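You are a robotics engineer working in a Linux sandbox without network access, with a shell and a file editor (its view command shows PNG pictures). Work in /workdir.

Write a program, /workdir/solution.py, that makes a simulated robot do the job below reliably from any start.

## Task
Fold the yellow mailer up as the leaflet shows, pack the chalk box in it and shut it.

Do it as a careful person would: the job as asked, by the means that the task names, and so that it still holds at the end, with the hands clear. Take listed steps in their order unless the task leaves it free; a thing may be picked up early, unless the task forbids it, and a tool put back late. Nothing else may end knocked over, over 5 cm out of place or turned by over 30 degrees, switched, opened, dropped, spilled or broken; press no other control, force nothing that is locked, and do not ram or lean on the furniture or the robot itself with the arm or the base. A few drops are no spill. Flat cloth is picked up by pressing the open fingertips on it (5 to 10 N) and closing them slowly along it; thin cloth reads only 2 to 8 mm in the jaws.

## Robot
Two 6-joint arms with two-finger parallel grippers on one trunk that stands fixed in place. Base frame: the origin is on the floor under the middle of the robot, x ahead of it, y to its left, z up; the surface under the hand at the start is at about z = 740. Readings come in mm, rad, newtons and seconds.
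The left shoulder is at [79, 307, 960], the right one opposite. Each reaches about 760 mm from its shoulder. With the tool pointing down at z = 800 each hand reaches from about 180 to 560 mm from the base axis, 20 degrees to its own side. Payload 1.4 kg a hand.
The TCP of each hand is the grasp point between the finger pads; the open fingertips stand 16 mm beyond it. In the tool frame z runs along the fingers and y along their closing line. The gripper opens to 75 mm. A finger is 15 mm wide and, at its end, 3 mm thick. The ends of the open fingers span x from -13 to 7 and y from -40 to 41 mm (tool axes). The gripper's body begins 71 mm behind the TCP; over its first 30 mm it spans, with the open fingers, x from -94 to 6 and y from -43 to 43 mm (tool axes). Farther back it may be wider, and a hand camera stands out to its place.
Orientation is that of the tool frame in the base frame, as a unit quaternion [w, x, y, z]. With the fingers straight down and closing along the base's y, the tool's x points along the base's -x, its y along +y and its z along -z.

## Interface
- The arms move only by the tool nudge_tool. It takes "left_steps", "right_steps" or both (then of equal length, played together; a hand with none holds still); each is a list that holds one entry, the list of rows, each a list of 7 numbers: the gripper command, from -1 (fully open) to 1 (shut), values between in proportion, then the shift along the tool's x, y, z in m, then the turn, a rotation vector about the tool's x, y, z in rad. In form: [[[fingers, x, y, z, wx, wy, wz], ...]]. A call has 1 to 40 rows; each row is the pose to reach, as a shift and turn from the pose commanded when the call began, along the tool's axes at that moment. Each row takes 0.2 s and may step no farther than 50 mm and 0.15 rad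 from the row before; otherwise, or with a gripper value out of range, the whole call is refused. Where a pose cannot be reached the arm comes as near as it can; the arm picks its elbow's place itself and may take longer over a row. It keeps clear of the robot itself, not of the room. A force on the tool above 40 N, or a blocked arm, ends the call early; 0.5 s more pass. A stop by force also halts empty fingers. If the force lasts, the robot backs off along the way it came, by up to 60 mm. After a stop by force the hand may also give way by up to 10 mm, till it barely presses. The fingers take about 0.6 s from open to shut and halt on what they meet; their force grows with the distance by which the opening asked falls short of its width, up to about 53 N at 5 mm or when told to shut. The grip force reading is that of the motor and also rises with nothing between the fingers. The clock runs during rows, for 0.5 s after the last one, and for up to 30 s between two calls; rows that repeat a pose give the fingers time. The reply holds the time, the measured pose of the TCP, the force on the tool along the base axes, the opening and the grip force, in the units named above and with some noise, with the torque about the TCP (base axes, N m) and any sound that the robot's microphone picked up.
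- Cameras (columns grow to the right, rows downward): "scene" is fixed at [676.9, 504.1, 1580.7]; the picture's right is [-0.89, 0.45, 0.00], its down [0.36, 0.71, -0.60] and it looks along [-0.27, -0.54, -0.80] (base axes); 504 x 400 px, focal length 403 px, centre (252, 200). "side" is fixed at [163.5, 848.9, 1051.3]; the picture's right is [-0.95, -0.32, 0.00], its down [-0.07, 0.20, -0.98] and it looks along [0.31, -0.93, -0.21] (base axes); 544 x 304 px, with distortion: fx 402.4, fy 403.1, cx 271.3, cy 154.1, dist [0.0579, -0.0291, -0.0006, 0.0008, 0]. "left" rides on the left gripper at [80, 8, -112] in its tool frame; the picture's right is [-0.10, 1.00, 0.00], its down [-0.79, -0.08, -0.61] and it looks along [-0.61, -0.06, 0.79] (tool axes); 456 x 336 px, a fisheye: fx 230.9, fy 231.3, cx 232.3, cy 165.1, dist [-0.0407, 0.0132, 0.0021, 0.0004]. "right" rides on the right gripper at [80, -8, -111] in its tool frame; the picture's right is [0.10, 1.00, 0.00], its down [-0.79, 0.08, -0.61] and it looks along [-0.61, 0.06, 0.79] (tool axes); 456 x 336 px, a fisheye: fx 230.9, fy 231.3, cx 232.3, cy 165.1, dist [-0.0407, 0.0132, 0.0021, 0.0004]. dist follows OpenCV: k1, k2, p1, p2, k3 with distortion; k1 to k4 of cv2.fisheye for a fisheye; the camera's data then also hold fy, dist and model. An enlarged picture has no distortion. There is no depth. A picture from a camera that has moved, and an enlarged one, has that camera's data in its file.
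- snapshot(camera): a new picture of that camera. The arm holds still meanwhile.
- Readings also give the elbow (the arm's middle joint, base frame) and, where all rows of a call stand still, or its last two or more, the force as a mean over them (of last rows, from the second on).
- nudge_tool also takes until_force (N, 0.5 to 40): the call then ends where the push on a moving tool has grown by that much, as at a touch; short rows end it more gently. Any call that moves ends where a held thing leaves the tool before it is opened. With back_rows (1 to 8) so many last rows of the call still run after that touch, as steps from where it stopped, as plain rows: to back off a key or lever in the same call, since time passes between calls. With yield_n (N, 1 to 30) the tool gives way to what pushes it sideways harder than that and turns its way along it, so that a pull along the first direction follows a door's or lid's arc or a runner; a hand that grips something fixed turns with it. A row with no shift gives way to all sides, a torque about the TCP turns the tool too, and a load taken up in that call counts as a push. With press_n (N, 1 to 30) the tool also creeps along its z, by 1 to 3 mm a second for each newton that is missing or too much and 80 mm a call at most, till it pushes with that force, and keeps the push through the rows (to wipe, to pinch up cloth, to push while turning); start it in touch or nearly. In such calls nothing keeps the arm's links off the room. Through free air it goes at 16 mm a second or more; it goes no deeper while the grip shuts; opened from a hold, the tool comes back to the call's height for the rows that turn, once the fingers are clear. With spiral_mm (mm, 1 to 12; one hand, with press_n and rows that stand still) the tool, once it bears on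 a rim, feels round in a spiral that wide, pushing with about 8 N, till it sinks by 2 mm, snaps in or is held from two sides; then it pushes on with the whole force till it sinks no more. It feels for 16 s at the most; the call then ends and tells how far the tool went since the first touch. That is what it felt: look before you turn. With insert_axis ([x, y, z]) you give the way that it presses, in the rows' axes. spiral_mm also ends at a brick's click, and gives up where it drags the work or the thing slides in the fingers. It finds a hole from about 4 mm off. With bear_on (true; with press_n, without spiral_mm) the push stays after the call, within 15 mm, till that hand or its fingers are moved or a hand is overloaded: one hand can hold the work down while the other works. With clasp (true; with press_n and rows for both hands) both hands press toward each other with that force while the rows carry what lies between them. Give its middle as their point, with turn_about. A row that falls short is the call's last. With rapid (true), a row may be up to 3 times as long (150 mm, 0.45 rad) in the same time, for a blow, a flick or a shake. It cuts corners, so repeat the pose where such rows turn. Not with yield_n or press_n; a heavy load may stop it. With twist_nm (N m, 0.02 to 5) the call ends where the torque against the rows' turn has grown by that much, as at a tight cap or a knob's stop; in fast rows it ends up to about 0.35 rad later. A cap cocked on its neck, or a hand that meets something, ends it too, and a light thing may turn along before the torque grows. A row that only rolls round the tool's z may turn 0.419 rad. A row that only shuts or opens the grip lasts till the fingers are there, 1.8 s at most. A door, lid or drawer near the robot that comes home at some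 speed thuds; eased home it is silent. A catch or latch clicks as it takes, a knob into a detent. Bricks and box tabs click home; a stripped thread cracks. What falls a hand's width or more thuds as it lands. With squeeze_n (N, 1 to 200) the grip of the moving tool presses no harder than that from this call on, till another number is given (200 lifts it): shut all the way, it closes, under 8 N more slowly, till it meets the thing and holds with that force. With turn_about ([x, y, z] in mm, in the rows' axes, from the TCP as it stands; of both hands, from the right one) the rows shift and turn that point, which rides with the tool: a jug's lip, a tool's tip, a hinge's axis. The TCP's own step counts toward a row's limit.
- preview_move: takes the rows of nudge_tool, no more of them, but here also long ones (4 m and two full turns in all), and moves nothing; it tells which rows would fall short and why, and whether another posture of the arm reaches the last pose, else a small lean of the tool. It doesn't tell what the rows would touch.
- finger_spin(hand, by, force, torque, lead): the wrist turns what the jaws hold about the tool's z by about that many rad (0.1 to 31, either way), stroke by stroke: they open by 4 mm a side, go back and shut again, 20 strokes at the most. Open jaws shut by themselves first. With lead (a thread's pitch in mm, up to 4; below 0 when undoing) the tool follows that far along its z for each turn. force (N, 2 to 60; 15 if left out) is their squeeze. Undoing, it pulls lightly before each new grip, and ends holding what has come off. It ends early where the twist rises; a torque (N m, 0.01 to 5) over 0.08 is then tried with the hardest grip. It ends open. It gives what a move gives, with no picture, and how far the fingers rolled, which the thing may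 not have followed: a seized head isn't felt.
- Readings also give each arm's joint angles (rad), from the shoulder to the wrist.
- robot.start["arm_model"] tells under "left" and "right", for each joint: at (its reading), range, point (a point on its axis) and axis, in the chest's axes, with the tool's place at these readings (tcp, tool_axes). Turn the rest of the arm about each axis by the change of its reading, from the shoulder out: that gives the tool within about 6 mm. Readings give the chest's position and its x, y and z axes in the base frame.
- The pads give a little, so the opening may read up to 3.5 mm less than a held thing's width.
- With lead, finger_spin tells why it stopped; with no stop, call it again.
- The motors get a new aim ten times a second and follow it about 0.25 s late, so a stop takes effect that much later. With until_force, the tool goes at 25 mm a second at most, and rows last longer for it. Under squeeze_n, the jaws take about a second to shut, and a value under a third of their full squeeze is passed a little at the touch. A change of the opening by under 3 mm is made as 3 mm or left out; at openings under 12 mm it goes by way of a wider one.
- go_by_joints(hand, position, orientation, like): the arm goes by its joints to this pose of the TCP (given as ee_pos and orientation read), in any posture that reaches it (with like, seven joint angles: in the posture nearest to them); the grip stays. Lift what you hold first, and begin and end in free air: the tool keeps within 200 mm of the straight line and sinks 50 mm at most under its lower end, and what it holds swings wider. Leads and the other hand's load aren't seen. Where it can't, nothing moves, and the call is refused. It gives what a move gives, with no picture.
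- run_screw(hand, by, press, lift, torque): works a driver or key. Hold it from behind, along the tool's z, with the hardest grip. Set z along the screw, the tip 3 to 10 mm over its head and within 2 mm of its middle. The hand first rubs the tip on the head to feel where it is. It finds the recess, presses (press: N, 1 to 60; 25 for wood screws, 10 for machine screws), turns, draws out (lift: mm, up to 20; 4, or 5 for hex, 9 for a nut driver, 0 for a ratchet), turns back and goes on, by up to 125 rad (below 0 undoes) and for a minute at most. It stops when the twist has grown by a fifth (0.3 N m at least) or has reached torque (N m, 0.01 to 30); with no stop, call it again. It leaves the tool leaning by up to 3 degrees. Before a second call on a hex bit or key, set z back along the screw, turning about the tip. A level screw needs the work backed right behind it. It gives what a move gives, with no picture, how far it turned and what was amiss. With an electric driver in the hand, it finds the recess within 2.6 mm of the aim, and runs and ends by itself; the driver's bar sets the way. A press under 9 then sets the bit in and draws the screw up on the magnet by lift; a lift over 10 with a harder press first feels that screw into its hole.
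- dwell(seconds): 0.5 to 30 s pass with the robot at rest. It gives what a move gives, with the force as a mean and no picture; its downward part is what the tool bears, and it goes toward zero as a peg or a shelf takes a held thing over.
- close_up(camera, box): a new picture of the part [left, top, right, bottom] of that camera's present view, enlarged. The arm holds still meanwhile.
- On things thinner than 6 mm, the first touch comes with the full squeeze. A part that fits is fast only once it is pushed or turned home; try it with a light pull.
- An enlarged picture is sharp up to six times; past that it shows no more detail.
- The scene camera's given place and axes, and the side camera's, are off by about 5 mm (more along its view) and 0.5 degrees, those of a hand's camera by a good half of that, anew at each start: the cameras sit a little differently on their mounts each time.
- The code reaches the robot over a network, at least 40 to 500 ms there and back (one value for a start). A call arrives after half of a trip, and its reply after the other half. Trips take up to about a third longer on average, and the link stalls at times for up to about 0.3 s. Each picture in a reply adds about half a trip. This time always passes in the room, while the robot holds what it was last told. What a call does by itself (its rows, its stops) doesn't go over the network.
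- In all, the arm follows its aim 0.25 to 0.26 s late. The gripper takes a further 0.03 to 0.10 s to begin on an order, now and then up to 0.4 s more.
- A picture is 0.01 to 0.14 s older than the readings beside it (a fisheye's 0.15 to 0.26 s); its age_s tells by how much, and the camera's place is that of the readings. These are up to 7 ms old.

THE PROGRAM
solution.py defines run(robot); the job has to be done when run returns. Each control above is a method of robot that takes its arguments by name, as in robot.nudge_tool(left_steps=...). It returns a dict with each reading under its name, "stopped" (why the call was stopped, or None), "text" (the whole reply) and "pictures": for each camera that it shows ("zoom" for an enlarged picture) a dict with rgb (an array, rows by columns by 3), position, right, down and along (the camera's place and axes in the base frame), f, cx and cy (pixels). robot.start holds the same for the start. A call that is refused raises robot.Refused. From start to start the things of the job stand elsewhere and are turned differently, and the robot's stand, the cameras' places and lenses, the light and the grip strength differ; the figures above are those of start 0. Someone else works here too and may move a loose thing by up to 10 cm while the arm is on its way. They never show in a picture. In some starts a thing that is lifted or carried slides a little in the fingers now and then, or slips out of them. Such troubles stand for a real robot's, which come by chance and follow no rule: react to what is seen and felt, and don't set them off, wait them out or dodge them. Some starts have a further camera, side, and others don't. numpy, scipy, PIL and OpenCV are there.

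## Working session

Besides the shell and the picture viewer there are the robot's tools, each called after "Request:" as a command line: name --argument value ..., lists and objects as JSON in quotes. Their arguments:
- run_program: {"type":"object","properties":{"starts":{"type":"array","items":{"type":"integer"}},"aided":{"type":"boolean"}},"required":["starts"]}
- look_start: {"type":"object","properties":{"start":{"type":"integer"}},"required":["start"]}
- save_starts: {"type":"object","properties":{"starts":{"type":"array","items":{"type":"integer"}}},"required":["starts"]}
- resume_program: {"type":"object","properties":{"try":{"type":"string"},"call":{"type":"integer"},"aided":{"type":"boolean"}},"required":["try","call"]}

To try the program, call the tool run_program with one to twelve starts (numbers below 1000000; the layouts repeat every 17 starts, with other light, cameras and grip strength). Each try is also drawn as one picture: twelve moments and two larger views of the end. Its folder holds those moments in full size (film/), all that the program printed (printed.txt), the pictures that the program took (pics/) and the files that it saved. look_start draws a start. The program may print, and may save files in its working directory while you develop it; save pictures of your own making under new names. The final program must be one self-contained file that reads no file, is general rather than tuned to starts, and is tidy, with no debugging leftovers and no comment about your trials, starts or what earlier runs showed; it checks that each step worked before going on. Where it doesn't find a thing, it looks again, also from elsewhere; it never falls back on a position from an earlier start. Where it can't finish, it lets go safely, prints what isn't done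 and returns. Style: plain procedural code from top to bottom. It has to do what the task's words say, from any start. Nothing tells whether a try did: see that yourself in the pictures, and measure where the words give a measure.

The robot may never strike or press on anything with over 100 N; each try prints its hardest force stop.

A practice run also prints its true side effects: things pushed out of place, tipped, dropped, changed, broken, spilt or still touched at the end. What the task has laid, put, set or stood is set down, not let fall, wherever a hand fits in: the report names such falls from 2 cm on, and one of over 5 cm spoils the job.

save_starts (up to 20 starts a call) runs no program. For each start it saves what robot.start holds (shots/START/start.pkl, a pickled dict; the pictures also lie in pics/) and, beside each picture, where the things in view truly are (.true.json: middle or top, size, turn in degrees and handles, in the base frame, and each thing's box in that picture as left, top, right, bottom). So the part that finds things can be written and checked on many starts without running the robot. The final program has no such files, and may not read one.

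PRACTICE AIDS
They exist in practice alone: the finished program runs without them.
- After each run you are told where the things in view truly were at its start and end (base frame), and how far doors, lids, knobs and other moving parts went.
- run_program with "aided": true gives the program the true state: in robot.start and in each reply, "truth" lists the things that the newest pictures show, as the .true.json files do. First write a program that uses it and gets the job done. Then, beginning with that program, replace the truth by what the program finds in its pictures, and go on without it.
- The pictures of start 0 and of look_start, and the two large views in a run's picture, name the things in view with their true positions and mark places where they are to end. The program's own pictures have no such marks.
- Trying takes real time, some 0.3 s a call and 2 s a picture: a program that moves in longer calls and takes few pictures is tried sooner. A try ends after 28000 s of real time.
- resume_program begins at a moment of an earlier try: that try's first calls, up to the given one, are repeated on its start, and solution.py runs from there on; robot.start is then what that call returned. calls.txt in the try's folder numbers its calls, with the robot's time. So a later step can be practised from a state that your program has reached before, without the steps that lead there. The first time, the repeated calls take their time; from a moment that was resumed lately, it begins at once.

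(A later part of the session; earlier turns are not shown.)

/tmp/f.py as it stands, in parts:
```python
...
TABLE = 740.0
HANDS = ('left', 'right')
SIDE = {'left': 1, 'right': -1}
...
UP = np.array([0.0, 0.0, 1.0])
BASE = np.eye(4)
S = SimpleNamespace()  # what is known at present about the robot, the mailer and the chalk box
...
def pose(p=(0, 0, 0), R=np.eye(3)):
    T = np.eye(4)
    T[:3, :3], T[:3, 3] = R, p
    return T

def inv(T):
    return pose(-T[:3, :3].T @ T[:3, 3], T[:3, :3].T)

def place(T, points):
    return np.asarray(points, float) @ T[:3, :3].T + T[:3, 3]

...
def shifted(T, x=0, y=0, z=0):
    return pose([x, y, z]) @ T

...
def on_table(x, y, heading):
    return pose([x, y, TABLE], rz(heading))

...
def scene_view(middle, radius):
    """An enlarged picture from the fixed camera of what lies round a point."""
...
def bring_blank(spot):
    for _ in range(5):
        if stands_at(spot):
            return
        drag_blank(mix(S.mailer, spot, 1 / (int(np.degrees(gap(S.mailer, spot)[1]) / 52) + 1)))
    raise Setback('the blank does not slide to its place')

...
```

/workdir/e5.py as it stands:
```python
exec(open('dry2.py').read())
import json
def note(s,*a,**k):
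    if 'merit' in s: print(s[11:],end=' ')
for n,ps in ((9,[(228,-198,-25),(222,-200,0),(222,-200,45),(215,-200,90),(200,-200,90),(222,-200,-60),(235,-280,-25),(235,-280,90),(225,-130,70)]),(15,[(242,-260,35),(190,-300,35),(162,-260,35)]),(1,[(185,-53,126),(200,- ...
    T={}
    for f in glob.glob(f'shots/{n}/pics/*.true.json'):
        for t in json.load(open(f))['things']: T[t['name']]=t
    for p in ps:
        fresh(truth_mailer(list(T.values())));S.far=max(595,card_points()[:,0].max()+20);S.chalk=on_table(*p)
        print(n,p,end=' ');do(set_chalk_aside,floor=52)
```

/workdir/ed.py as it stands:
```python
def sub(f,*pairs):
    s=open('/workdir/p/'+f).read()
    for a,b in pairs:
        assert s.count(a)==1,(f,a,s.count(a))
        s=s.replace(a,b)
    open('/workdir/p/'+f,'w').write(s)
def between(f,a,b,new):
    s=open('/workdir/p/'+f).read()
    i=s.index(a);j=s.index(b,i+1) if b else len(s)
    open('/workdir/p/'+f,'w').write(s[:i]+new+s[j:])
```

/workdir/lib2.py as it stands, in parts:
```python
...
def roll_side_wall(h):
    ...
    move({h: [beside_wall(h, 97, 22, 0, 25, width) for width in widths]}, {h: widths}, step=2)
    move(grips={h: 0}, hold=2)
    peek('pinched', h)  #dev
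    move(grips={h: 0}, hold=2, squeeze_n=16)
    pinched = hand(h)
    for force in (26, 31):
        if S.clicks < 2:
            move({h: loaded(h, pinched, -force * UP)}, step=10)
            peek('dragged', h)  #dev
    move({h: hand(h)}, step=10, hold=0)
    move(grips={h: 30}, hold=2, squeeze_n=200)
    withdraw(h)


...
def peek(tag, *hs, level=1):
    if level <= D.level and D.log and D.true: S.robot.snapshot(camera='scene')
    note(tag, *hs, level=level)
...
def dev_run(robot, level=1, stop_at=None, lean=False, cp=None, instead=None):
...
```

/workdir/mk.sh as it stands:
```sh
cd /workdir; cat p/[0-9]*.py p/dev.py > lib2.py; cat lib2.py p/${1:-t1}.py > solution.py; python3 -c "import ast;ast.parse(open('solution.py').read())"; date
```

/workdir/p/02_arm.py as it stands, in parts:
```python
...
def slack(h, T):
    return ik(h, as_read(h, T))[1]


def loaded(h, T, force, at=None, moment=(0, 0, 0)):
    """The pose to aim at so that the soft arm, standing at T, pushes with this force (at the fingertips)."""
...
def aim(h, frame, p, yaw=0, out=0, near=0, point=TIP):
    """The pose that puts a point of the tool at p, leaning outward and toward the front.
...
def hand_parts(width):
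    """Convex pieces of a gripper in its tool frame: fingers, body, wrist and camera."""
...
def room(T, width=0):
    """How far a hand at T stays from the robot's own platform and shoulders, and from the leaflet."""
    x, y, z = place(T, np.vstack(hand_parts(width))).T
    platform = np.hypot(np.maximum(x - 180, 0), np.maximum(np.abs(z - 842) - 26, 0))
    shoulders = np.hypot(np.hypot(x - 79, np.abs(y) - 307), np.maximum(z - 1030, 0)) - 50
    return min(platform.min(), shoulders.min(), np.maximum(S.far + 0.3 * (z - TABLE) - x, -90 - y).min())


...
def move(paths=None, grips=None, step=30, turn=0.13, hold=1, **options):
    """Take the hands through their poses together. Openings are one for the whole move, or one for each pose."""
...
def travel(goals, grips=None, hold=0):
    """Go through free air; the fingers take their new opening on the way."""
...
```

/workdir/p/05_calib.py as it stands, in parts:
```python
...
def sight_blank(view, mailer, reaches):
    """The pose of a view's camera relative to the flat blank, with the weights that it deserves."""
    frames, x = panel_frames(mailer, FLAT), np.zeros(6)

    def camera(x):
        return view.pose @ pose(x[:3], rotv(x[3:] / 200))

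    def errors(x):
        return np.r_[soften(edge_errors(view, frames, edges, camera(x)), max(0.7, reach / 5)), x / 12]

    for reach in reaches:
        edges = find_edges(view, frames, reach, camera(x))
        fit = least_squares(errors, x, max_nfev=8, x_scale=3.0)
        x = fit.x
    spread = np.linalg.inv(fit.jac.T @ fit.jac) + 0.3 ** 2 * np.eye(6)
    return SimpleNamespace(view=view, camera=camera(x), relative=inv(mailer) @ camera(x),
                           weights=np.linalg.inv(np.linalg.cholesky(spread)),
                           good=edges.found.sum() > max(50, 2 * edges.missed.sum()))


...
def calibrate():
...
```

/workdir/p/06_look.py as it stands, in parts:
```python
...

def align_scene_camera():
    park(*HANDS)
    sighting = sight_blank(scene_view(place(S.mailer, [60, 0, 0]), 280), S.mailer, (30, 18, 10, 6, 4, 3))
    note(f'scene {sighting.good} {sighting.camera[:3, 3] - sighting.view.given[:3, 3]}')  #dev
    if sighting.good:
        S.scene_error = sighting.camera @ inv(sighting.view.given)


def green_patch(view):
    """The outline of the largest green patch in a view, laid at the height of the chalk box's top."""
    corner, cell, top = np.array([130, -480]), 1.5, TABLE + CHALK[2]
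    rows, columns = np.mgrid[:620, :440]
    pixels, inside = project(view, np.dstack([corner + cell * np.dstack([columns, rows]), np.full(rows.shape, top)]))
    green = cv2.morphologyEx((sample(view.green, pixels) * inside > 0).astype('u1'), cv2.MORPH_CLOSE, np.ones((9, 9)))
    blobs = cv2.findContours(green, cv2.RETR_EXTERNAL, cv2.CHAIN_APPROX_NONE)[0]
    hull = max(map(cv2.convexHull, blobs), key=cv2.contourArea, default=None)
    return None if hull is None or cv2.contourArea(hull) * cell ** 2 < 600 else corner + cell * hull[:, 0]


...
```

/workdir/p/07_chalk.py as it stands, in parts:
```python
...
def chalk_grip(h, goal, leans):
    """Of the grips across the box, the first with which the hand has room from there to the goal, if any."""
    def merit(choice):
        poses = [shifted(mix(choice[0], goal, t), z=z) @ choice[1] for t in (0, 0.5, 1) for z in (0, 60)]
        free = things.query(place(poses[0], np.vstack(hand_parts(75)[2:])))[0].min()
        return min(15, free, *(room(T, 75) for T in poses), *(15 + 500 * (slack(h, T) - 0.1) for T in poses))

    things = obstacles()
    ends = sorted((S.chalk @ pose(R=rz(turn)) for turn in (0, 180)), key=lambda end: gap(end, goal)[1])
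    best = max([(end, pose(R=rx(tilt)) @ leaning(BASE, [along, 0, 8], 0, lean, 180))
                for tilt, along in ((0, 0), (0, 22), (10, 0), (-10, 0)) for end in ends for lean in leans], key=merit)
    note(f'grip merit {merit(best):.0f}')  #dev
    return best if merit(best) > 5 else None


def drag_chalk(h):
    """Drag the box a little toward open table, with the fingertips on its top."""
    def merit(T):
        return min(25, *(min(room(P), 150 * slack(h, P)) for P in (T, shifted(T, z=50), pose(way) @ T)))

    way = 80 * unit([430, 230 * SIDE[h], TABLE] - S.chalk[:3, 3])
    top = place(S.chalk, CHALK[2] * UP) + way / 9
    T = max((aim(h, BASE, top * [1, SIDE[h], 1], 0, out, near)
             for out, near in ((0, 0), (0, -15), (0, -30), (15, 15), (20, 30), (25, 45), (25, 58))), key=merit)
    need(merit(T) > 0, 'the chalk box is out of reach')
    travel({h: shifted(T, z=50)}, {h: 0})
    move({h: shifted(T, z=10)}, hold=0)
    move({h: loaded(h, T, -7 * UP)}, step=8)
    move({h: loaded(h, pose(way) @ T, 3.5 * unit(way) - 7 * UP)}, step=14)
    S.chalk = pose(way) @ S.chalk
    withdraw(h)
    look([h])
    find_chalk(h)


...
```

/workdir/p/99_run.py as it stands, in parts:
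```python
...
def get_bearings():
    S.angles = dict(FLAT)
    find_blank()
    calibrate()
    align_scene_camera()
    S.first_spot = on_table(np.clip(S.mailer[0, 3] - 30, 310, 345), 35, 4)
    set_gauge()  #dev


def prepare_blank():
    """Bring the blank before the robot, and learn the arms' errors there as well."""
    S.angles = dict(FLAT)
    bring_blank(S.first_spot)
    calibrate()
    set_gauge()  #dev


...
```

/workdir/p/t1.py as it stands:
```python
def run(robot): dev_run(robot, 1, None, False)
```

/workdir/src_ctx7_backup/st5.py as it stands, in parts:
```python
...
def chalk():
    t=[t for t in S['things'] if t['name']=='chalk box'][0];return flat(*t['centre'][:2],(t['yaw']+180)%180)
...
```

```bash
cd /workdir; python - <<'E'
from ed import *
sub('02_arm.py',
('''    platform = np.hypot(np.maximum(x - 180, 0), np.maximum(np.abs(z - 842) - 26, 0))
''','''    beyond = np.array([x - 180, np.abs(z - 842) - 26])
    platform = np.hypot(*np.maximum(beyond, 0)) + np.minimum(beyond.max(0), 0)
'''))
sub('07_chalk.py',
("    return best if merit(best) > 5 else None","    return best if merit(best) > -2 else None"),
('''        return min(25, *(min(room(P), 150 * slack(h, P)) for P in (T, shifted(T, z=50), pose(way) @ T)))
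''','''        height = place(T, np.vstack(hand_parts(0)[2:]))[:, 2].min() - TABLE - 30
        return min(20, height, *(min(room(P), 150 * slack(h, P)) for P in (T, shifted(T, z=50), pose(way) @ T)))
'''),
('''    T = max((aim(h, BASE, top * [1, SIDE[h], 1], 0, out, near)
             for out, near in ((0, 0), (0, -15), (0, -30), (15, 15), (20, 30), (25, 45), (25, 58))), key=merit)
''','''    leans = (0, 0), (0, -15), (0, -30), (10, 15), (15, 28), (20, 42)
    T = max((aim(h, BASE, top * [1, SIDE[h], 1], yaw, *lean) for lean in leans for yaw in (0, -90, 90)), key=merit)
    note(f'drag merit {merit(T):.0f} {T[:3, 2]} {T[:3, 0]}')  #dev
'''),
('''    move({h: loaded(h, T, -7 * UP)}, step=8)
''','''    move({h: loaded(h, T, -7 * UP)}, step=8)
    note('on chalk', h, frame=BASE)  #dev
'''),
('''    S.chalk = pose(way) @ S.chalk
''','''    peek('dragged', h)  #dev
    S.chalk = pose(way) @ S.chalk
'''))
sub('05_calib.py',
('''                           weights=np.linalg.inv(np.linalg.cholesky(spread)),
''','''                           weights=np.linalg.inv(np.linalg.cholesky(spread)), found=edges.found.sum(),
'''))
between('06_look.py','def align_scene_camera():','def green_patch(view):','''def align_scene_camera():
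    """Find the fixed camera's error from the flat blank, with the arms drawn in or swung out: whichever hides less."""
    sightings = []
    for spot in ([310, 135, 950], [260, 460, 950]):
        travel({h: aim(h, BASE, spot) for h in HANDS}, hold=1)
        sightings.append(sight_blank(scene_view(place(S.mailer, [60, 0, 0]), 280), S.mailer, (30, 18, 10, 6, 4, 3)))
    best = max(sightings, key=lambda sighting: sighting.good * sighting.found)
    note(f'scene {[(s.good, s.found, s.camera[:3, 3] - s.view.given[:3, 3]) for s in sightings]}')  #dev
    if best.good:
        S.scene_error = best.camera @ inv(best.view.given)


''')
sub('99_run.py',
('''    bring_blank(S.first_spot)
    calibrate()
''','''    bring_blank(S.first_spot)
    calibrate()
    align_scene_camera()
'''),
('''and learn the arms' errors there as well''','''and learn the errors of arms and cameras there as well'''),
('''    S.first_spot = on_table(np.clip(S.mailer[0, 3] - 30, 310, 345), 35, 4)
''','''    S.first_spot = on_table(np.clip(S.mailer[0, 3] - 30, 310, 345), 35, 4)
'''))
E
cat ed.py; sed -n 70,95p p/06_look.py; echo "def run(robot): dev_run(robot, 1, 'raise_side_edge left', False)" > p/t1.py; sh mk.sh; python e5.py
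```

```text
def sub(f,*pairs):
    s=open('/workdir/p/'+f).read()
    for a,b in pairs:
        assert s.count(a)==1,(f,a,s.count(a))
        s=s.replace(a,b)
    open('/workdir/p/'+f,'w').write(s)
def between(f,a,b,new):
    s=open('/workdir/p/'+f).read()
    i=s.index(a);j=s.index(b,i+1) if b else len(s)
    open('/workdir/p/'+f,'w').write(s[:i]+new+s[j:])
            S.far = max(S.far, card_points()[:, 0].max() + 20)
            return
        travel({h: aim(h, BASE, [340, 150, 960], *lean) for h in HANDS}, hold=1)
        S.scene = make_view('scene', S.robot.snapshot(camera='scene')['pictures']['scene'])
    raise Setback('the mailer is not found')


def align_scene_camera():
    """Find the fixed camera's error from the flat blank, with the arms drawn in or swung out: whichever hides less."""
    sightings = []
    for spot in ([310, 135, 950], [260, 460, 950]):
        travel({h: aim(h, BASE, spot) for h in HANDS}, hold=1)
        sightings.append(sight_blank(scene_view(place(S.mailer, [60, 0, 0]), 280), S.mailer, (30, 18, 10, 6, 4, 3)))
    best = max(sightings, key=lambda sighting: sighting.good * sighting.found)
    note(f'scene {[(s.good, s.found, s.camera[:3, 3] - s.view.given[:3, 3]) for s in sightings]}')  #dev
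    if best.good:
        S.scene_error = best.camera @ inv(best.view.given)


def green_patch(view):
    """The outline of the largest green patch in a view, laid at the height of the chalk box's top."""
    corner, cell, top = np.array([130, -480]), 1.5, TABLE + CHALK[2]
    rows, columns = np.mgrid[:620, :440]
    pixels, inside = project(view, np.dstack([corner + cell * np.dstack([columns, rows]), np.full(rows.shape, top)]))
    green = cv2.morphologyEx((sample(view.green, pixels) * inside > 0).astype('u1'), cv2.MORPH_CLOSE, np.ones((9, 9)))
    blobs = cv2.findContours(green, cv2.RETR_EXTERNAL, cv2.CHAIN_APPROX_NONE)[0]
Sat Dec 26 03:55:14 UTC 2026
9 (228, -198, -25) 3 set_chalk_aside  18s 9c r:far=10@set_chalk_aside:1148 
9 (222, -200, 0) 3 set_chalk_aside  17s 9c r:far=10@set_chalk_aside:1148 
9 (222, -200, 45) -3 20 [-0.3  0.  -1. ] [-1.   0.   0.3] 14 set_chalk_aside  28s 16c  
9 (215, -200, 90) -21 20 [-0.3  0.  -1. ] [-1.   0.   0.3] 15 set_chalk_aside  30s 16c  
9 (200, -200, 90) -24 20 [-0.3  0.  -1. ] [-1.   0.   0.3] 15 set_chalk_aside  31s 16c  
9 (222, -200, -60) 3 set_chalk_aside  20s 9c r:body=10@pick_up_chalk:1131 r:far=10@set_chalk_aside:1148 
9 (235, -280, -25) 3 set_chalk_aside  18s 9c r:far=10@set_chalk_aside:1148 
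9 (235, -280, 90) -8 20 [-0.3  0.  -1. ] [-1.   0.   0.3] 15 set_chalk_aside  32s 16c  
9 (225, -130, 70) -16 20 [-0.3  0.  -1. ] [-1.   0.   0.3] 15 set_chalk_aside  31s 16c  
15 (242, -260, 35) -0 set_chalk_aside  18s 9c r:far=7@set_chalk_aside:1148 
15 (190, -300, 35) -24 15 [-0.5  0.  -0.9] [-0. -1.  0.] -0 set_chalk_aside  32s 16c r:far=7@set_chalk_aside:1148 
15 (162, -260, 35) -25 -7 [-0.5  0.  -0.9] [-0.9  0.   0.5] set_chalk_aside  1s 1c  SETBACK the chalk box is out of reach
1 (185, -53, 126) -23 9 [-0.5  0.  -0.9] [-0. -1.  0.] 7 set_chalk_aside  34s 16c r:body=12@drag_chalk:1096 
1 (200, -110, 126) -13 20 [-0.3  0.  -1. ] [-1.   0.   0.3] 14 set_chalk_aside  32s 16c r:spare=10@set_chalk_aside:1144 
14 (690, -101, 151) -564 13 [ 0.7  0.3 -0.7] [-0.  -0.9 -0.3] 15 set_chalk_aside  35s 16c  
14 (700, -160, 151) -564 20 [ 0.5  0.2 -0.9] [-0.  -1.  -0.3] 15 set_chalk_aside  35s 16c  
14 (724, -101, 151) -643 13 [ 0.7  0.3 -0.7] [-0.  -0.9 -0.3] 15 set_chalk_aside  34s 16c  
7 (658, -76, -13) -34 -11 [ 0.7  0.3 -0.7] [-0.  -0.9 -0.3] set_chalk_aside  3s 1c  SETBACK the chalk box is out of reach
7 (640, -136, -13) -1 set_chalk_aside  19s 9c r:far=2@pick_up_chalk:1132 
```

Request:
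run_program --starts '[313,321]' --aided true

```text
start 313: the program ran to its end; ended at 240 s after 89 calls; force stops 0; side effects: none; picture: runs/073_start313/film.png
truly, at the start (base frame, mm): yellow mailer middle [344.0, 147.0, 741.0], turned -75.0 degrees; chalk box middle [578.0, -76.0, 752.0], turned -13.0 degrees; yellow mailer inside top [347.0, 148.0, 742.0], turned -75.0 degrees; yellow mailer left wall top middle [305.0, 292.0, 741.0], turned to 0.0 degrees (shut 90.0, open 0.0); yellow mailer left outer wall middle [312.0, 265.0, 741.0], turned to 0.0 degrees (shut 90.0, open 0.0); yellow mailer left inner wall middle [298.0, 319.0, 741.0], turned to 0.0 degrees (shut 90.0, open 0.0); yellow mailer left back ear middle [391.0, 282.0, 741.0], turned to 0.0 degrees (shut 90.0, open 0.0); yellow mailer left front ear middle [235.0, 240.0, 741.0], turned to -0.0 degrees (shut 90.0, open 0.0); yellow mailer left lid wing middle [475.0, 293.0, 741.0], turned to 0.0 degrees (shut 90.0, open 0.0); yellow mailer back wall middle [423.0, 168.0, 741.0], turned to -0.0 degrees (shut 90.0, open 0.0); yellow mailer front wall middle [265.0, 126.0, 741.0], turned to 0.0 degrees (shut 90.0, open 0.0); yellow mailer lid middle [501.0, 189.0, 741.0], turned to -0.0 degrees (shut 90.0, open 0.0); yellow mailer tuck flap middle [576.0, 209.0, 741.0], turned to -0.0 degrees (shut 90.0, open 0.0); yellow mailer right back ear middle [452.0, 54.0, 741.0], turned to 0.0 degrees (shut 90.0, open 0.0); yellow mailer right outer wall middle [375.0, 29.0, 741.0], turned to 0.0 degrees (shut 90.0, open 0.0); yellow mailer right lid wing middle [531.0, 86.0, 741.0], turned to 0.0 degrees (shut 90.0, open 0.0)
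truly, at the end (base frame, mm): yellow mailer middle [318.0, 49.0, 741.0], turned -84.0 degrees; chalk box middle [540.0, -182.0, 752.0], turned 90.0 degrees; yellow mailer inside top [322.0, 50.0, 742.0], turned -84.0 degrees; bed knob middle [284.0, 665.0, 753.0], turned 90.0 degrees; yellow mailer left inner wall middle [298.0, 226.0, 742.0], turned to 0.4 degrees (shut 90.0, open 0.0); bed knob middle [324.0, 715.0, 753.0], turned 90.0 degrees; yellow mailer left wall top middle [301.0, 199.0, 741.0], turned to 0.9 degrees (shut 90.0, open 0.0); yellow mailer left outer wall middle [304.0, 170.0, 741.0], turned to -0.0 degrees (shut 90.0, open 0.0); yellow mailer left front ear middle [225.0, 158.0, 741.0], turned to 0.0 degrees (shut 90.0, open 0.0); crown board middle [474.0, 675.0, 744.0], turned -89.0 degrees; shelf divider middle [314.0, 790.0, 767.0], turned -85.0 degrees; yellow mailer left back ear middle [385.0, 175.0, 741.0], turned to 0.1 degrees (shut 90.0, open 0.0); yellow mailer right inner wall middle [337.0, -128.0, 741.0], turned to 0.3 degrees (shut 90.0, open 0.0); tennis ball middle [609.0, 448.0, 773.0], turned 97.0 degrees; yellow mailer left lid wing middle [470.0, 173.0, 741.0], turned to 0.1 degrees (shut 90.0, open 0.0); yellow mailer right wall top middle [334.0, -100.0, 741.0], turned to -0.3 degrees (shut 90.0, open 0.0)
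truly, parts that move: yellow mailer left wall top turns from 90 (shut) to 0 (open) degrees: 0 at the start, -0.1 to 0.9 on the way, 0.9 at the end; yellow mailer left outer wall turns from 90 (shut) to 0 (open) degrees: 0 at the start, 0 to 0 on the way, -0 at the end; yellow mailer left inner wall turns from 90 (shut) to 0 (open) degrees: 0 at the start, 0 to 0.4 on the way, 0.4 at the end; yellow mailer left back ear turns from 90 (shut) to 0 (open) degrees: 0 at the start, 0 to 0.1 on the way, 0.1 at the end; yellow mailer left front ear turns from 90 (shut) to 0 (open) degrees: -0 at the start, -0 to -0 on the way, 0 at the end; yellow mailer left lid wing turns from 90 (shut) to 0 (open) degrees: 0 at the start, 0 to 0.1 on the way, 0.1 at the end; yellow mailer back wall turns from 90 (shut) to 0 (open) degrees: -0 at the start, -0 to -0 on the way, -0 at the end; yellow mailer front wall turns from 90 (shut) to 0 (open) degrees: 0 at the start, 0 to 0.1 on the way, 0.1 at the end
stopped at raise_side_edge left

start 321: the program ran to its end; ended at 256 s after 95 calls; force stops 0; side effects: none; picture: runs/073_start321/film.png
truly, at the start (base frame, mm): yellow mailer middle [295.0, 62.0, 741.0], turned -64.0 degrees; chalk box middle [242.0, -260.0, 752.0], turned 35.0 degrees; yellow mailer inside top [299.0, 64.0, 742.0], turned -64.0 degrees; yellow mailer back wall middle [369.0, 99.0, 741.0], turned to -0.0 degrees (shut 90.0, open 0.0); yellow mailer left outer wall middle [241.0, 171.0, 741.0], turned to -0.0 degrees (shut 90.0, open 0.0); yellow mailer left back ear middle [315.0, 203.0, 741.0], turned to 0.0 degrees (shut 90.0, open 0.0); yellow mailer front wall middle [222.0, 26.0, 741.0], turned to 0.0 degrees (shut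 90.0, open 0.0); yellow mailer left wall top middle [228.0, 197.0, 741.0], turned to 0.0 degrees (shut 90.0, open 0.0); yellow mailer lid middle [441.0, 135.0, 741.0], turned to -0.0 degrees (shut 90.0, open 0.0); yellow mailer left front ear middle [171.0, 132.0, 741.0], turned to -0.0 degrees (shut 90.0, open 0.0); yellow mailer right back ear middle [420.0, -8.0, 741.0], turned to 0.0 degrees (shut 90.0, open 0.0); yellow mailer left lid wing middle [395.0, 231.0, 741.0], turned to 0.0 degrees (shut 90.0, open 0.0); yellow mailer right outer wall middle [349.0, -47.0, 741.0], turned to 0.0 degrees (shut 90.0, open 0.0); yellow mailer left inner wall middle [216.0, 222.0, 741.0], turned to 0.0 degrees (shut 90.0, open 0.0); yellow mailer right wall top middle [362.0, -73.0, 741.0], turned to 0.0 degrees (shut 90.0, open 0.0); yellow mailer right front ear middle [275.0, -79.0, 741.0], turned to -0.0 degrees (shut 90.0, open 0.0)
truly, at the end (base frame, mm): yellow mailer middle [303.0, 46.0, 741.0], turned -85.0 degrees; chalk box middle [545.0, -179.0, 752.0], turned 90.0 degrees; yellow mailer inside top [307.0, 46.0, 742.0], turned -85.0 degrees; bed knob middle [234.0, 615.0, 753.0], turned 90.0 degrees; bed knob middle [274.0, 665.0, 753.0], turned 90.0 degrees; crown board middle [424.0, 625.0, 744.0], turned -89.0 degrees; yellow mailer left inner wall middle [287.0, 224.0, 741.0], turned to -0.0 degrees (shut 90.0, open 0.0); shelf divider middle [264.0, 740.0, 767.0], turned -85.0 degrees; yellow mailer left wall top middle [290.0, 196.0, 741.0], turned to 0.6 degrees (shut 90.0, open 0.0); tennis ball middle [558.0, 439.0, 773.0], turned 123.0 degrees; toy shelf board middle [429.0, 705.0, 748.0], turned -92.0 degrees; yellow mailer left outer wall middle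 [292.0, 168.0, 741.0], turned to -0.0 degrees (shut 90.0, open 0.0); yellow mailer left front ear middle [212.0, 156.0, 741.0], turned to 0.1 degrees (shut 90.0, open 0.0); yellow mailer left back ear middle [373.0, 171.0, 741.0], turned to -0.0 degrees (shut 90.0, open 0.0); yellow mailer right inner wall middle [319.0, -131.0, 741.0], turned to 0.3 degrees (shut 90.0, open 0.0); toy footboard middle [419.0, 796.0, 781.0], turned -86.0 degrees
truly, parts that move: yellow mailer back wall turns from 90 (shut) to 0 (open) degrees: -0 at the start, -0 to -0 on the way, -0 at the end; yellow mailer left outer wall turns from 90 (shut) to 0 (open) degrees: -0 at the start, -0.1 to -0 on the way, -0 at the end; yellow mailer left back ear turns from 90 (shut) to 0 (open) degrees: 0 at the start, 0 to 0 on the way, -0 at the end; yellow mailer front wall turns from 90 (shut) to 0 (open) degrees: 0 at the start, 0 to 0.1 on the way, 0.1 at the end; yellow mailer left wall top turns from 90 (shut) to 0 (open) degrees: 0 at the start, 0 to 0.6 on the way, 0.6 at the end; yellow mailer lid turns from 90 (shut) to 0 (open) degrees: -0 at the start, -0 to -0 on the way, -0 at the end; yellow mailer left front ear turns from 90 (shut) to 0 (open) degrees: -0 at the start, -0 to 0.1 on the way, 0.1 at the end; yellow mailer right back ear turns from 90 (shut) to 0 (open) degrees: 0 at the start, 0 to 0.1 on the way, 0.1 at the end
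Trying again: the arm was stopped: stopped in row 5 (right hand): the held thing left the tool; the comm
stopped at raise_side_edge left
```

```bash
cd /workdir; for s in 313 321; do cut -c1-230 runs/073_start$s/log.txt; done
```

```text
== get_bearings call 0 t 0 real 0
0 blank score 1.79
58 survey 15 misfits [4 2 2 1 2 1 2 1 2 2 4 2 3 1 2]
91 scene [(np.True_, np.float64(184.0), array([23.7, 6.8, -1.9])), (np.True_, np.float64(117.0), array([23.6, 6. , 0.9]))]
91 gauge [19. -1.9] -0.3
== set_chalk_aside call 29 t 91 real 164
110 grip merit 2
117 over chalk [-3. 0.2] | R[169 -277 66] F[-3 0 0] op75.0
124 gripped | R[173 -277 7] F[-2 0 1] op51.8
   chalk now [539.0, -182.0, 767.0] 90.0 1
   chalk now [540.0, -182.0, 752.0] 90.0 1
== prepare_blank call 52 t 132 real 229
   mailer now [317.6  49.3] 6
152 look2 q0.95 M[335 48] 6 err[-0.5 0.6] -0.1 
202 survey 16 misfits [4 3 3 3 2 1 2 3 2 4 3 4 3 2 3 3]
240 scene [(np.True_, np.float64(181.0), array([23. , 7.8, -4. ])), (np.True_, np.float64(167.0), array([23.2, 8.1, -3.7]))]
240 gauge [18.4 -2. ] -0.3
== raise_side_edge left call 89 t 240 real 437
== get_bearings call 0 t 0 real 0
0 blank score 2.20
56 survey 14 misfits [2 2 2 4 2 2 1 2 2 2 2 3 2 1]
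87 scene [(np.True_, np.float64(174.0), array([14.8, -8.1, 2.7])), (np.True_, np.float64(173.0), array([17.3, -2.5, 0.4]))]
87 gauge [11.9 -1.8] -0.0
== set_chalk_aside call 27 t 87 real 153
95 grip merit -0
102 over chalk [0.2 -2. ] | R[-189 -259 63] F[0 0 1] op74.7
110 gripped | R[-190 -263 8] F[1 0 0] op54.0
   chalk now [280.0, -264.0, 752.0] 23.0 0
STOP stopped in row 5 (right hand): the held thing left the tool; the commanded pose is now the measured one
112 SETBACK the arm was stopped: stopped in row 5 (right hand): the held thing left the tool; the commanded pose is now the measured one | L[114 245 223] F[0 0 0] | R[-118 -277 26] F[-1 0 1] op39.3
121 look2 q0.92 M[306 60] 26 err[-0.7 0.2] -0.1 
129 grip merit 0
137 over chalk [0.4 -1.6] | R[-156 -284 65] F[0 1 1] op75.0
145 gripped | R[-156 -287 6] F[1 1 0] op54.3
   chalk now [544.0, -180.0, 769.0] 90.0 1
   chalk now [545.0, -180.0, 755.0] 90.0 1
   chalk now [545.0, -179.0, 752.0] 90.0 0
== prepare_blank call 61 t 153 real 250
   mailer now [302.4  46.3] 6
170 look3 q0.91 M[314 45] 5 err[-1. 0.4] -0.1 
217 survey 14 misfits [4 3 4 4 2 1 1 3 3 2 4 3 3 2]
256 scene [(np.True_, np.float64(196.0), array([9.1, -6. , -1. ])), (np.True_, np.float64(217.0), array([11.3, -6.2, 0.9]))]
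256 gauge [11.9 -1.9] -0.0
== raise_side_edge left call 95 t 256 real 440
```

```bash
cd /workdir; python - <<'E'
from ed import *
sub('07_chalk.py',
("    return best if merit(best) > -2 else None","""    enough = np.interp(S.chalk[0, 3], [300, 500], [6, -5])  # near the body, dragging is safer than a tight grip
    return best if merit(best) > enough else None"""))
E
cat > p/t1.py <<'E'
_grip=chalk_grip;FIRST=[1]
def chalk_grip(*a):
    if FIRST: FIRST.pop();return None
    return _grip(*a)
def run(robot): dev_run(robot, 1, 'prepare_blank', False, '073_start313/cp0029')
E
sh mk.sh; ls runs/073_start313/cp*
```

```text
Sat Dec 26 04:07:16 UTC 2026
runs/073_start313/cp0000_get_bearings.pkl
runs/073_start313/cp0029_set_chalk_aside.pkl
runs/073_start313/cp0052_prepare_blank.pkl
runs/073_start313/cp0089_raise_side_edge_left.pkl
```

Request:
resume_program --try "073_start313" --call 29 --aided true

```text
start 313: the program ran to its end; ended at 149 s after 32 calls; force stops 0; side effects: none; picture: runs/074_start313/film.png
truly, at the start (base frame, mm): yellow mailer middle [344.0, 147.0, 741.0], turned -75.0 degrees; chalk box middle [578.0, -76.0, 752.0], turned -13.0 degrees; yellow mailer inside top [347.0, 148.0, 742.0], turned -75.0 degrees; yellow mailer left wall top middle [305.0, 292.0, 741.0], turned to 0.0 degrees (shut 90.0, open 0.0); yellow mailer left outer wall middle [312.0, 265.0, 741.0], turned to 0.0 degrees (shut 90.0, open 0.0); yellow mailer left inner wall middle [298.0, 319.0, 741.0], turned to 0.0 degrees (shut 90.0, open 0.0); yellow mailer left back ear middle [391.0, 282.0, 741.0], turned to 0.0 degrees (shut 90.0, open 0.0); yellow mailer left front ear middle [235.0, 240.0, 741.0], turned to -0.0 degrees (shut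 90.0, open 0.0); yellow mailer left lid wing middle [475.0, 293.0, 741.0], turned to 0.0 degrees (shut 90.0, open 0.0); yellow mailer back wall middle [423.0, 168.0, 741.0], turned to -0.0 degrees (shut 90.0, open 0.0); yellow mailer front wall middle [265.0, 126.0, 741.0], turned to 0.0 degrees (shut 90.0, open 0.0); yellow mailer lid middle [501.0, 189.0, 741.0], turned to -0.0 degrees (shut 90.0, open 0.0); yellow mailer tuck flap middle [576.0, 209.0, 741.0], turned to -0.0 degrees (shut 90.0, open 0.0); yellow mailer right back ear middle [452.0, 54.0, 741.0], turned to 0.0 degrees (shut 90.0, open 0.0); yellow mailer right outer wall middle [375.0, 29.0, 741.0], turned to 0.0 degrees (shut 90.0, open 0.0); yellow mailer right lid wing middle [531.0, 86.0, 741.0], turned to 0.0 degrees (shut 90.0, open 0.0)
truly, at the end (base frame, mm): yellow mailer middle [344.0, 147.0, 741.0], turned -75.0 degrees; chalk box middle [540.0, -178.0, 752.0], turned 91.0 degrees; yellow mailer inside top [347.0, 148.0, 742.0], turned -75.0 degrees; yellow mailer left inner wall middle [298.0, 319.0, 741.0], turned to 0.0 degrees (shut 90.0, open 0.0); yellow mailer left wall top middle [305.0, 292.0, 741.0], turned to 0.0 degrees (shut 90.0, open 0.0); yellow mailer left outer wall middle [312.0, 265.0, 741.0], turned to 0.0 degrees (shut 90.0, open 0.0); yellow mailer left front ear middle [235.0, 240.0, 741.0], turned to -0.0 degrees (shut 90.0, open 0.0); yellow mailer right inner wall middle [389.0, -25.0, 741.0], turned to 0.0 degrees (shut 90.0, open 0.0); yellow mailer left back ear middle [391.0, 282.0, 741.0], turned to 0.0 degrees (shut 90.0, open 0.0); yellow mailer right wall top middle [382.0, 2.0, 741.0], turned to 0.0 degrees (shut 90.0, open 0.0); yellow mailer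 right back ear middle [452.0, 54.0, 741.0], turned to 0.0 degrees (shut 90.0, open 0.0); yellow mailer right outer wall middle [375.0, 29.0, 741.0], turned to 0.0 degrees (shut 90.0, open 0.0); yellow mailer left lid wing middle [475.0, 293.0, 741.0], turned to 0.0 degrees (shut 90.0, open 0.0); yellow mailer front wall middle [265.0, 126.0, 741.0], turned to 0.0 degrees (shut 90.0, open 0.0); yellow mailer right lid wing middle [531.0, 86.0, 741.0], turned to 0.0 degrees (shut 90.0, open 0.0); yellow mailer back wall middle [423.0, 168.0, 741.0], turned to -0.0 degrees (shut 90.0, open 0.0)
truly, parts that move: yellow mailer left wall top turns from 90 (shut) to 0 (open) degrees: 0 at the start, 0 to 0 on the way, 0 at the end; yellow mailer left outer wall turns from 90 (shut) to 0 (open) degrees: 0 at the start, 0 to 0 on the way, 0 at the end; yellow mailer left inner wall turns from 90 (shut) to 0 (open) degrees: 0 at the start, 0 to 0 on the way, 0 at the end; yellow mailer left back ear turns from 90 (shut) to 0 (open) degrees: 0 at the start, 0 to 0 on the way, 0 at the end; yellow mailer left front ear turns from 90 (shut) to 0 (open) degrees: -0 at the start, -0 to -0 on the way, -0 at the end; yellow mailer left lid wing turns from 90 (shut) to 0 (open) degrees: 0 at the start, 0 to 0 on the way, 0 at the end; yellow mailer back wall turns from 90 (shut) to 0 (open) degrees: -0 at the start, -0 to -0 on the way, -0 at the end; yellow mailer front wall turns from 90 (shut) to 0 (open) degrees: 0 at the start, 0 to 0 on the way, 0 at the end
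stopped at prepare_blank
```

```bash
cd /workdir; cut -c1-230 runs/074*/log.txt
```

```text
resumed set_chalk_aside 91.0 91.0 [241.2, 454.9, 969.4] [241.4, 455.0, 969.3]
== set_chalk_aside call 29 t 91 real 84
99 drag merit 20 [0.3 0.2 -1. ] [-0. -1. -0.2]
107 on chalk | R[586 -85 767] F[0 1 10]
   chalk now [528.0, -127.0, 752.0] -14.0 0
110 dragged | R[95 -316 27] F[2 1 9]
116 look2 q0.95 M[362 146] 15 err[-0.8 1. ] 0.0 
127 grip merit 15
133 over chalk [-0.8 1. ] | R[110 -313 67] F[-1 0 0] op75.0
140 gripped | R[109 -313 4] F[0 0 0] op51.8
   chalk now [539.0, -178.0, 771.0] 91.0 1
   chalk now [540.0, -179.0, 756.0] 91.0 1
   chalk now [540.0, -178.0, 752.0] 91.0 0
== prepare_blank call 61 t 149 real 172
```

```bash
cd /workdir; sh mkfinal.sh; cp solution.py sol_075.py; wc solution.py; diff sol_072.py solution.py | head -200
```

```text
undefined set()
unused set()
1863 lines; long: []
[]
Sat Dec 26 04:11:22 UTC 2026
 1863 10988 81886 solution.py
316c316,317
<     platform = np.hypot(np.maximum(x - 180, 0), np.maximum(np.abs(z - 842) - 26, 0))
---
>     beyond = np.array([x - 180, np.abs(z - 842) - 26])
>     platform = np.hypot(*np.maximum(beyond, 0)) + np.minimum(beyond.max(0), 0)
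847c848
<                            weights=np.linalg.inv(np.linalg.cholesky(spread)),
---
>                            weights=np.linalg.inv(np.linalg.cholesky(spread)), found=edges.found.sum(),
993,996c994,1001
<     park(*HANDS)
<     sighting = sight_blank(scene_view(place(S.mailer, [60, 0, 0]), 280), S.mailer, (30, 18, 10, 6, 4, 3))
<     if sighting.good:
<         S.scene_error = sighting.camera @ inv(sighting.view.given)
---
>     """Find the fixed camera's error from the flat blank, with the arms drawn in or swung out: whichever hides less."""
>     sightings = []
>     for spot in ([310, 135, 950], [260, 460, 950]):
>         travel({h: aim(h, BASE, spot) for h in HANDS}, hold=1)
>         sightings.append(sight_blank(scene_view(place(S.mailer, [60, 0, 0]), 280), S.mailer, (30, 18, 10, 6, 4, 3)))
>     best = max(sightings, key=lambda sighting: sighting.good * sighting.found)
>     if best.good:
>         S.scene_error = best.camera @ inv(best.view.given)
1066c1071,1072
<     return best if merit(best) > 5 else None
---
>     enough = np.interp(S.chalk[0, 3], [300, 500], [6, -5])  # near the body, dragging is safer than a tight grip
>     return best if merit(best) > enough else None
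1072c1078,1079
<         return min(25, *(min(room(P), 150 * slack(h, P)) for P in (T, shifted(T, z=50), pose(way) @ T)))
---
>         height = place(T, np.vstack(hand_parts(0)[2:]))[:, 2].min() - TABLE - 30
>         return min(20, height, *(min(room(P), 150 * slack(h, P)) for P in (T, shifted(T, z=50), pose(way) @ T)))
1076,1077c1083,1084
<     T = max((aim(h, BASE, top * [1, SIDE[h], 1], 0, out, near)
<              for out, near in ((0, 0), (0, -15), (0, -30), (15, 15), (20, 30), (25, 45), (25, 58))), key=merit)
---
>     leans = (0, 0), (0, -15), (0, -30), (10, 15), (15, 28), (20, 42)
>     T = max((aim(h, BASE, top * [1, SIDE[h], 1], yaw, *lean) for lean in leans for yaw in (0, -90, 90)), key=merit)
1822c1829
<     """Bring the blank before the robot, and learn the arms' errors there as well."""
---
>     """Bring the blank before the robot, and learn the errors of arms and cameras there as well."""
1825a1833
>     align_scene_camera()
```

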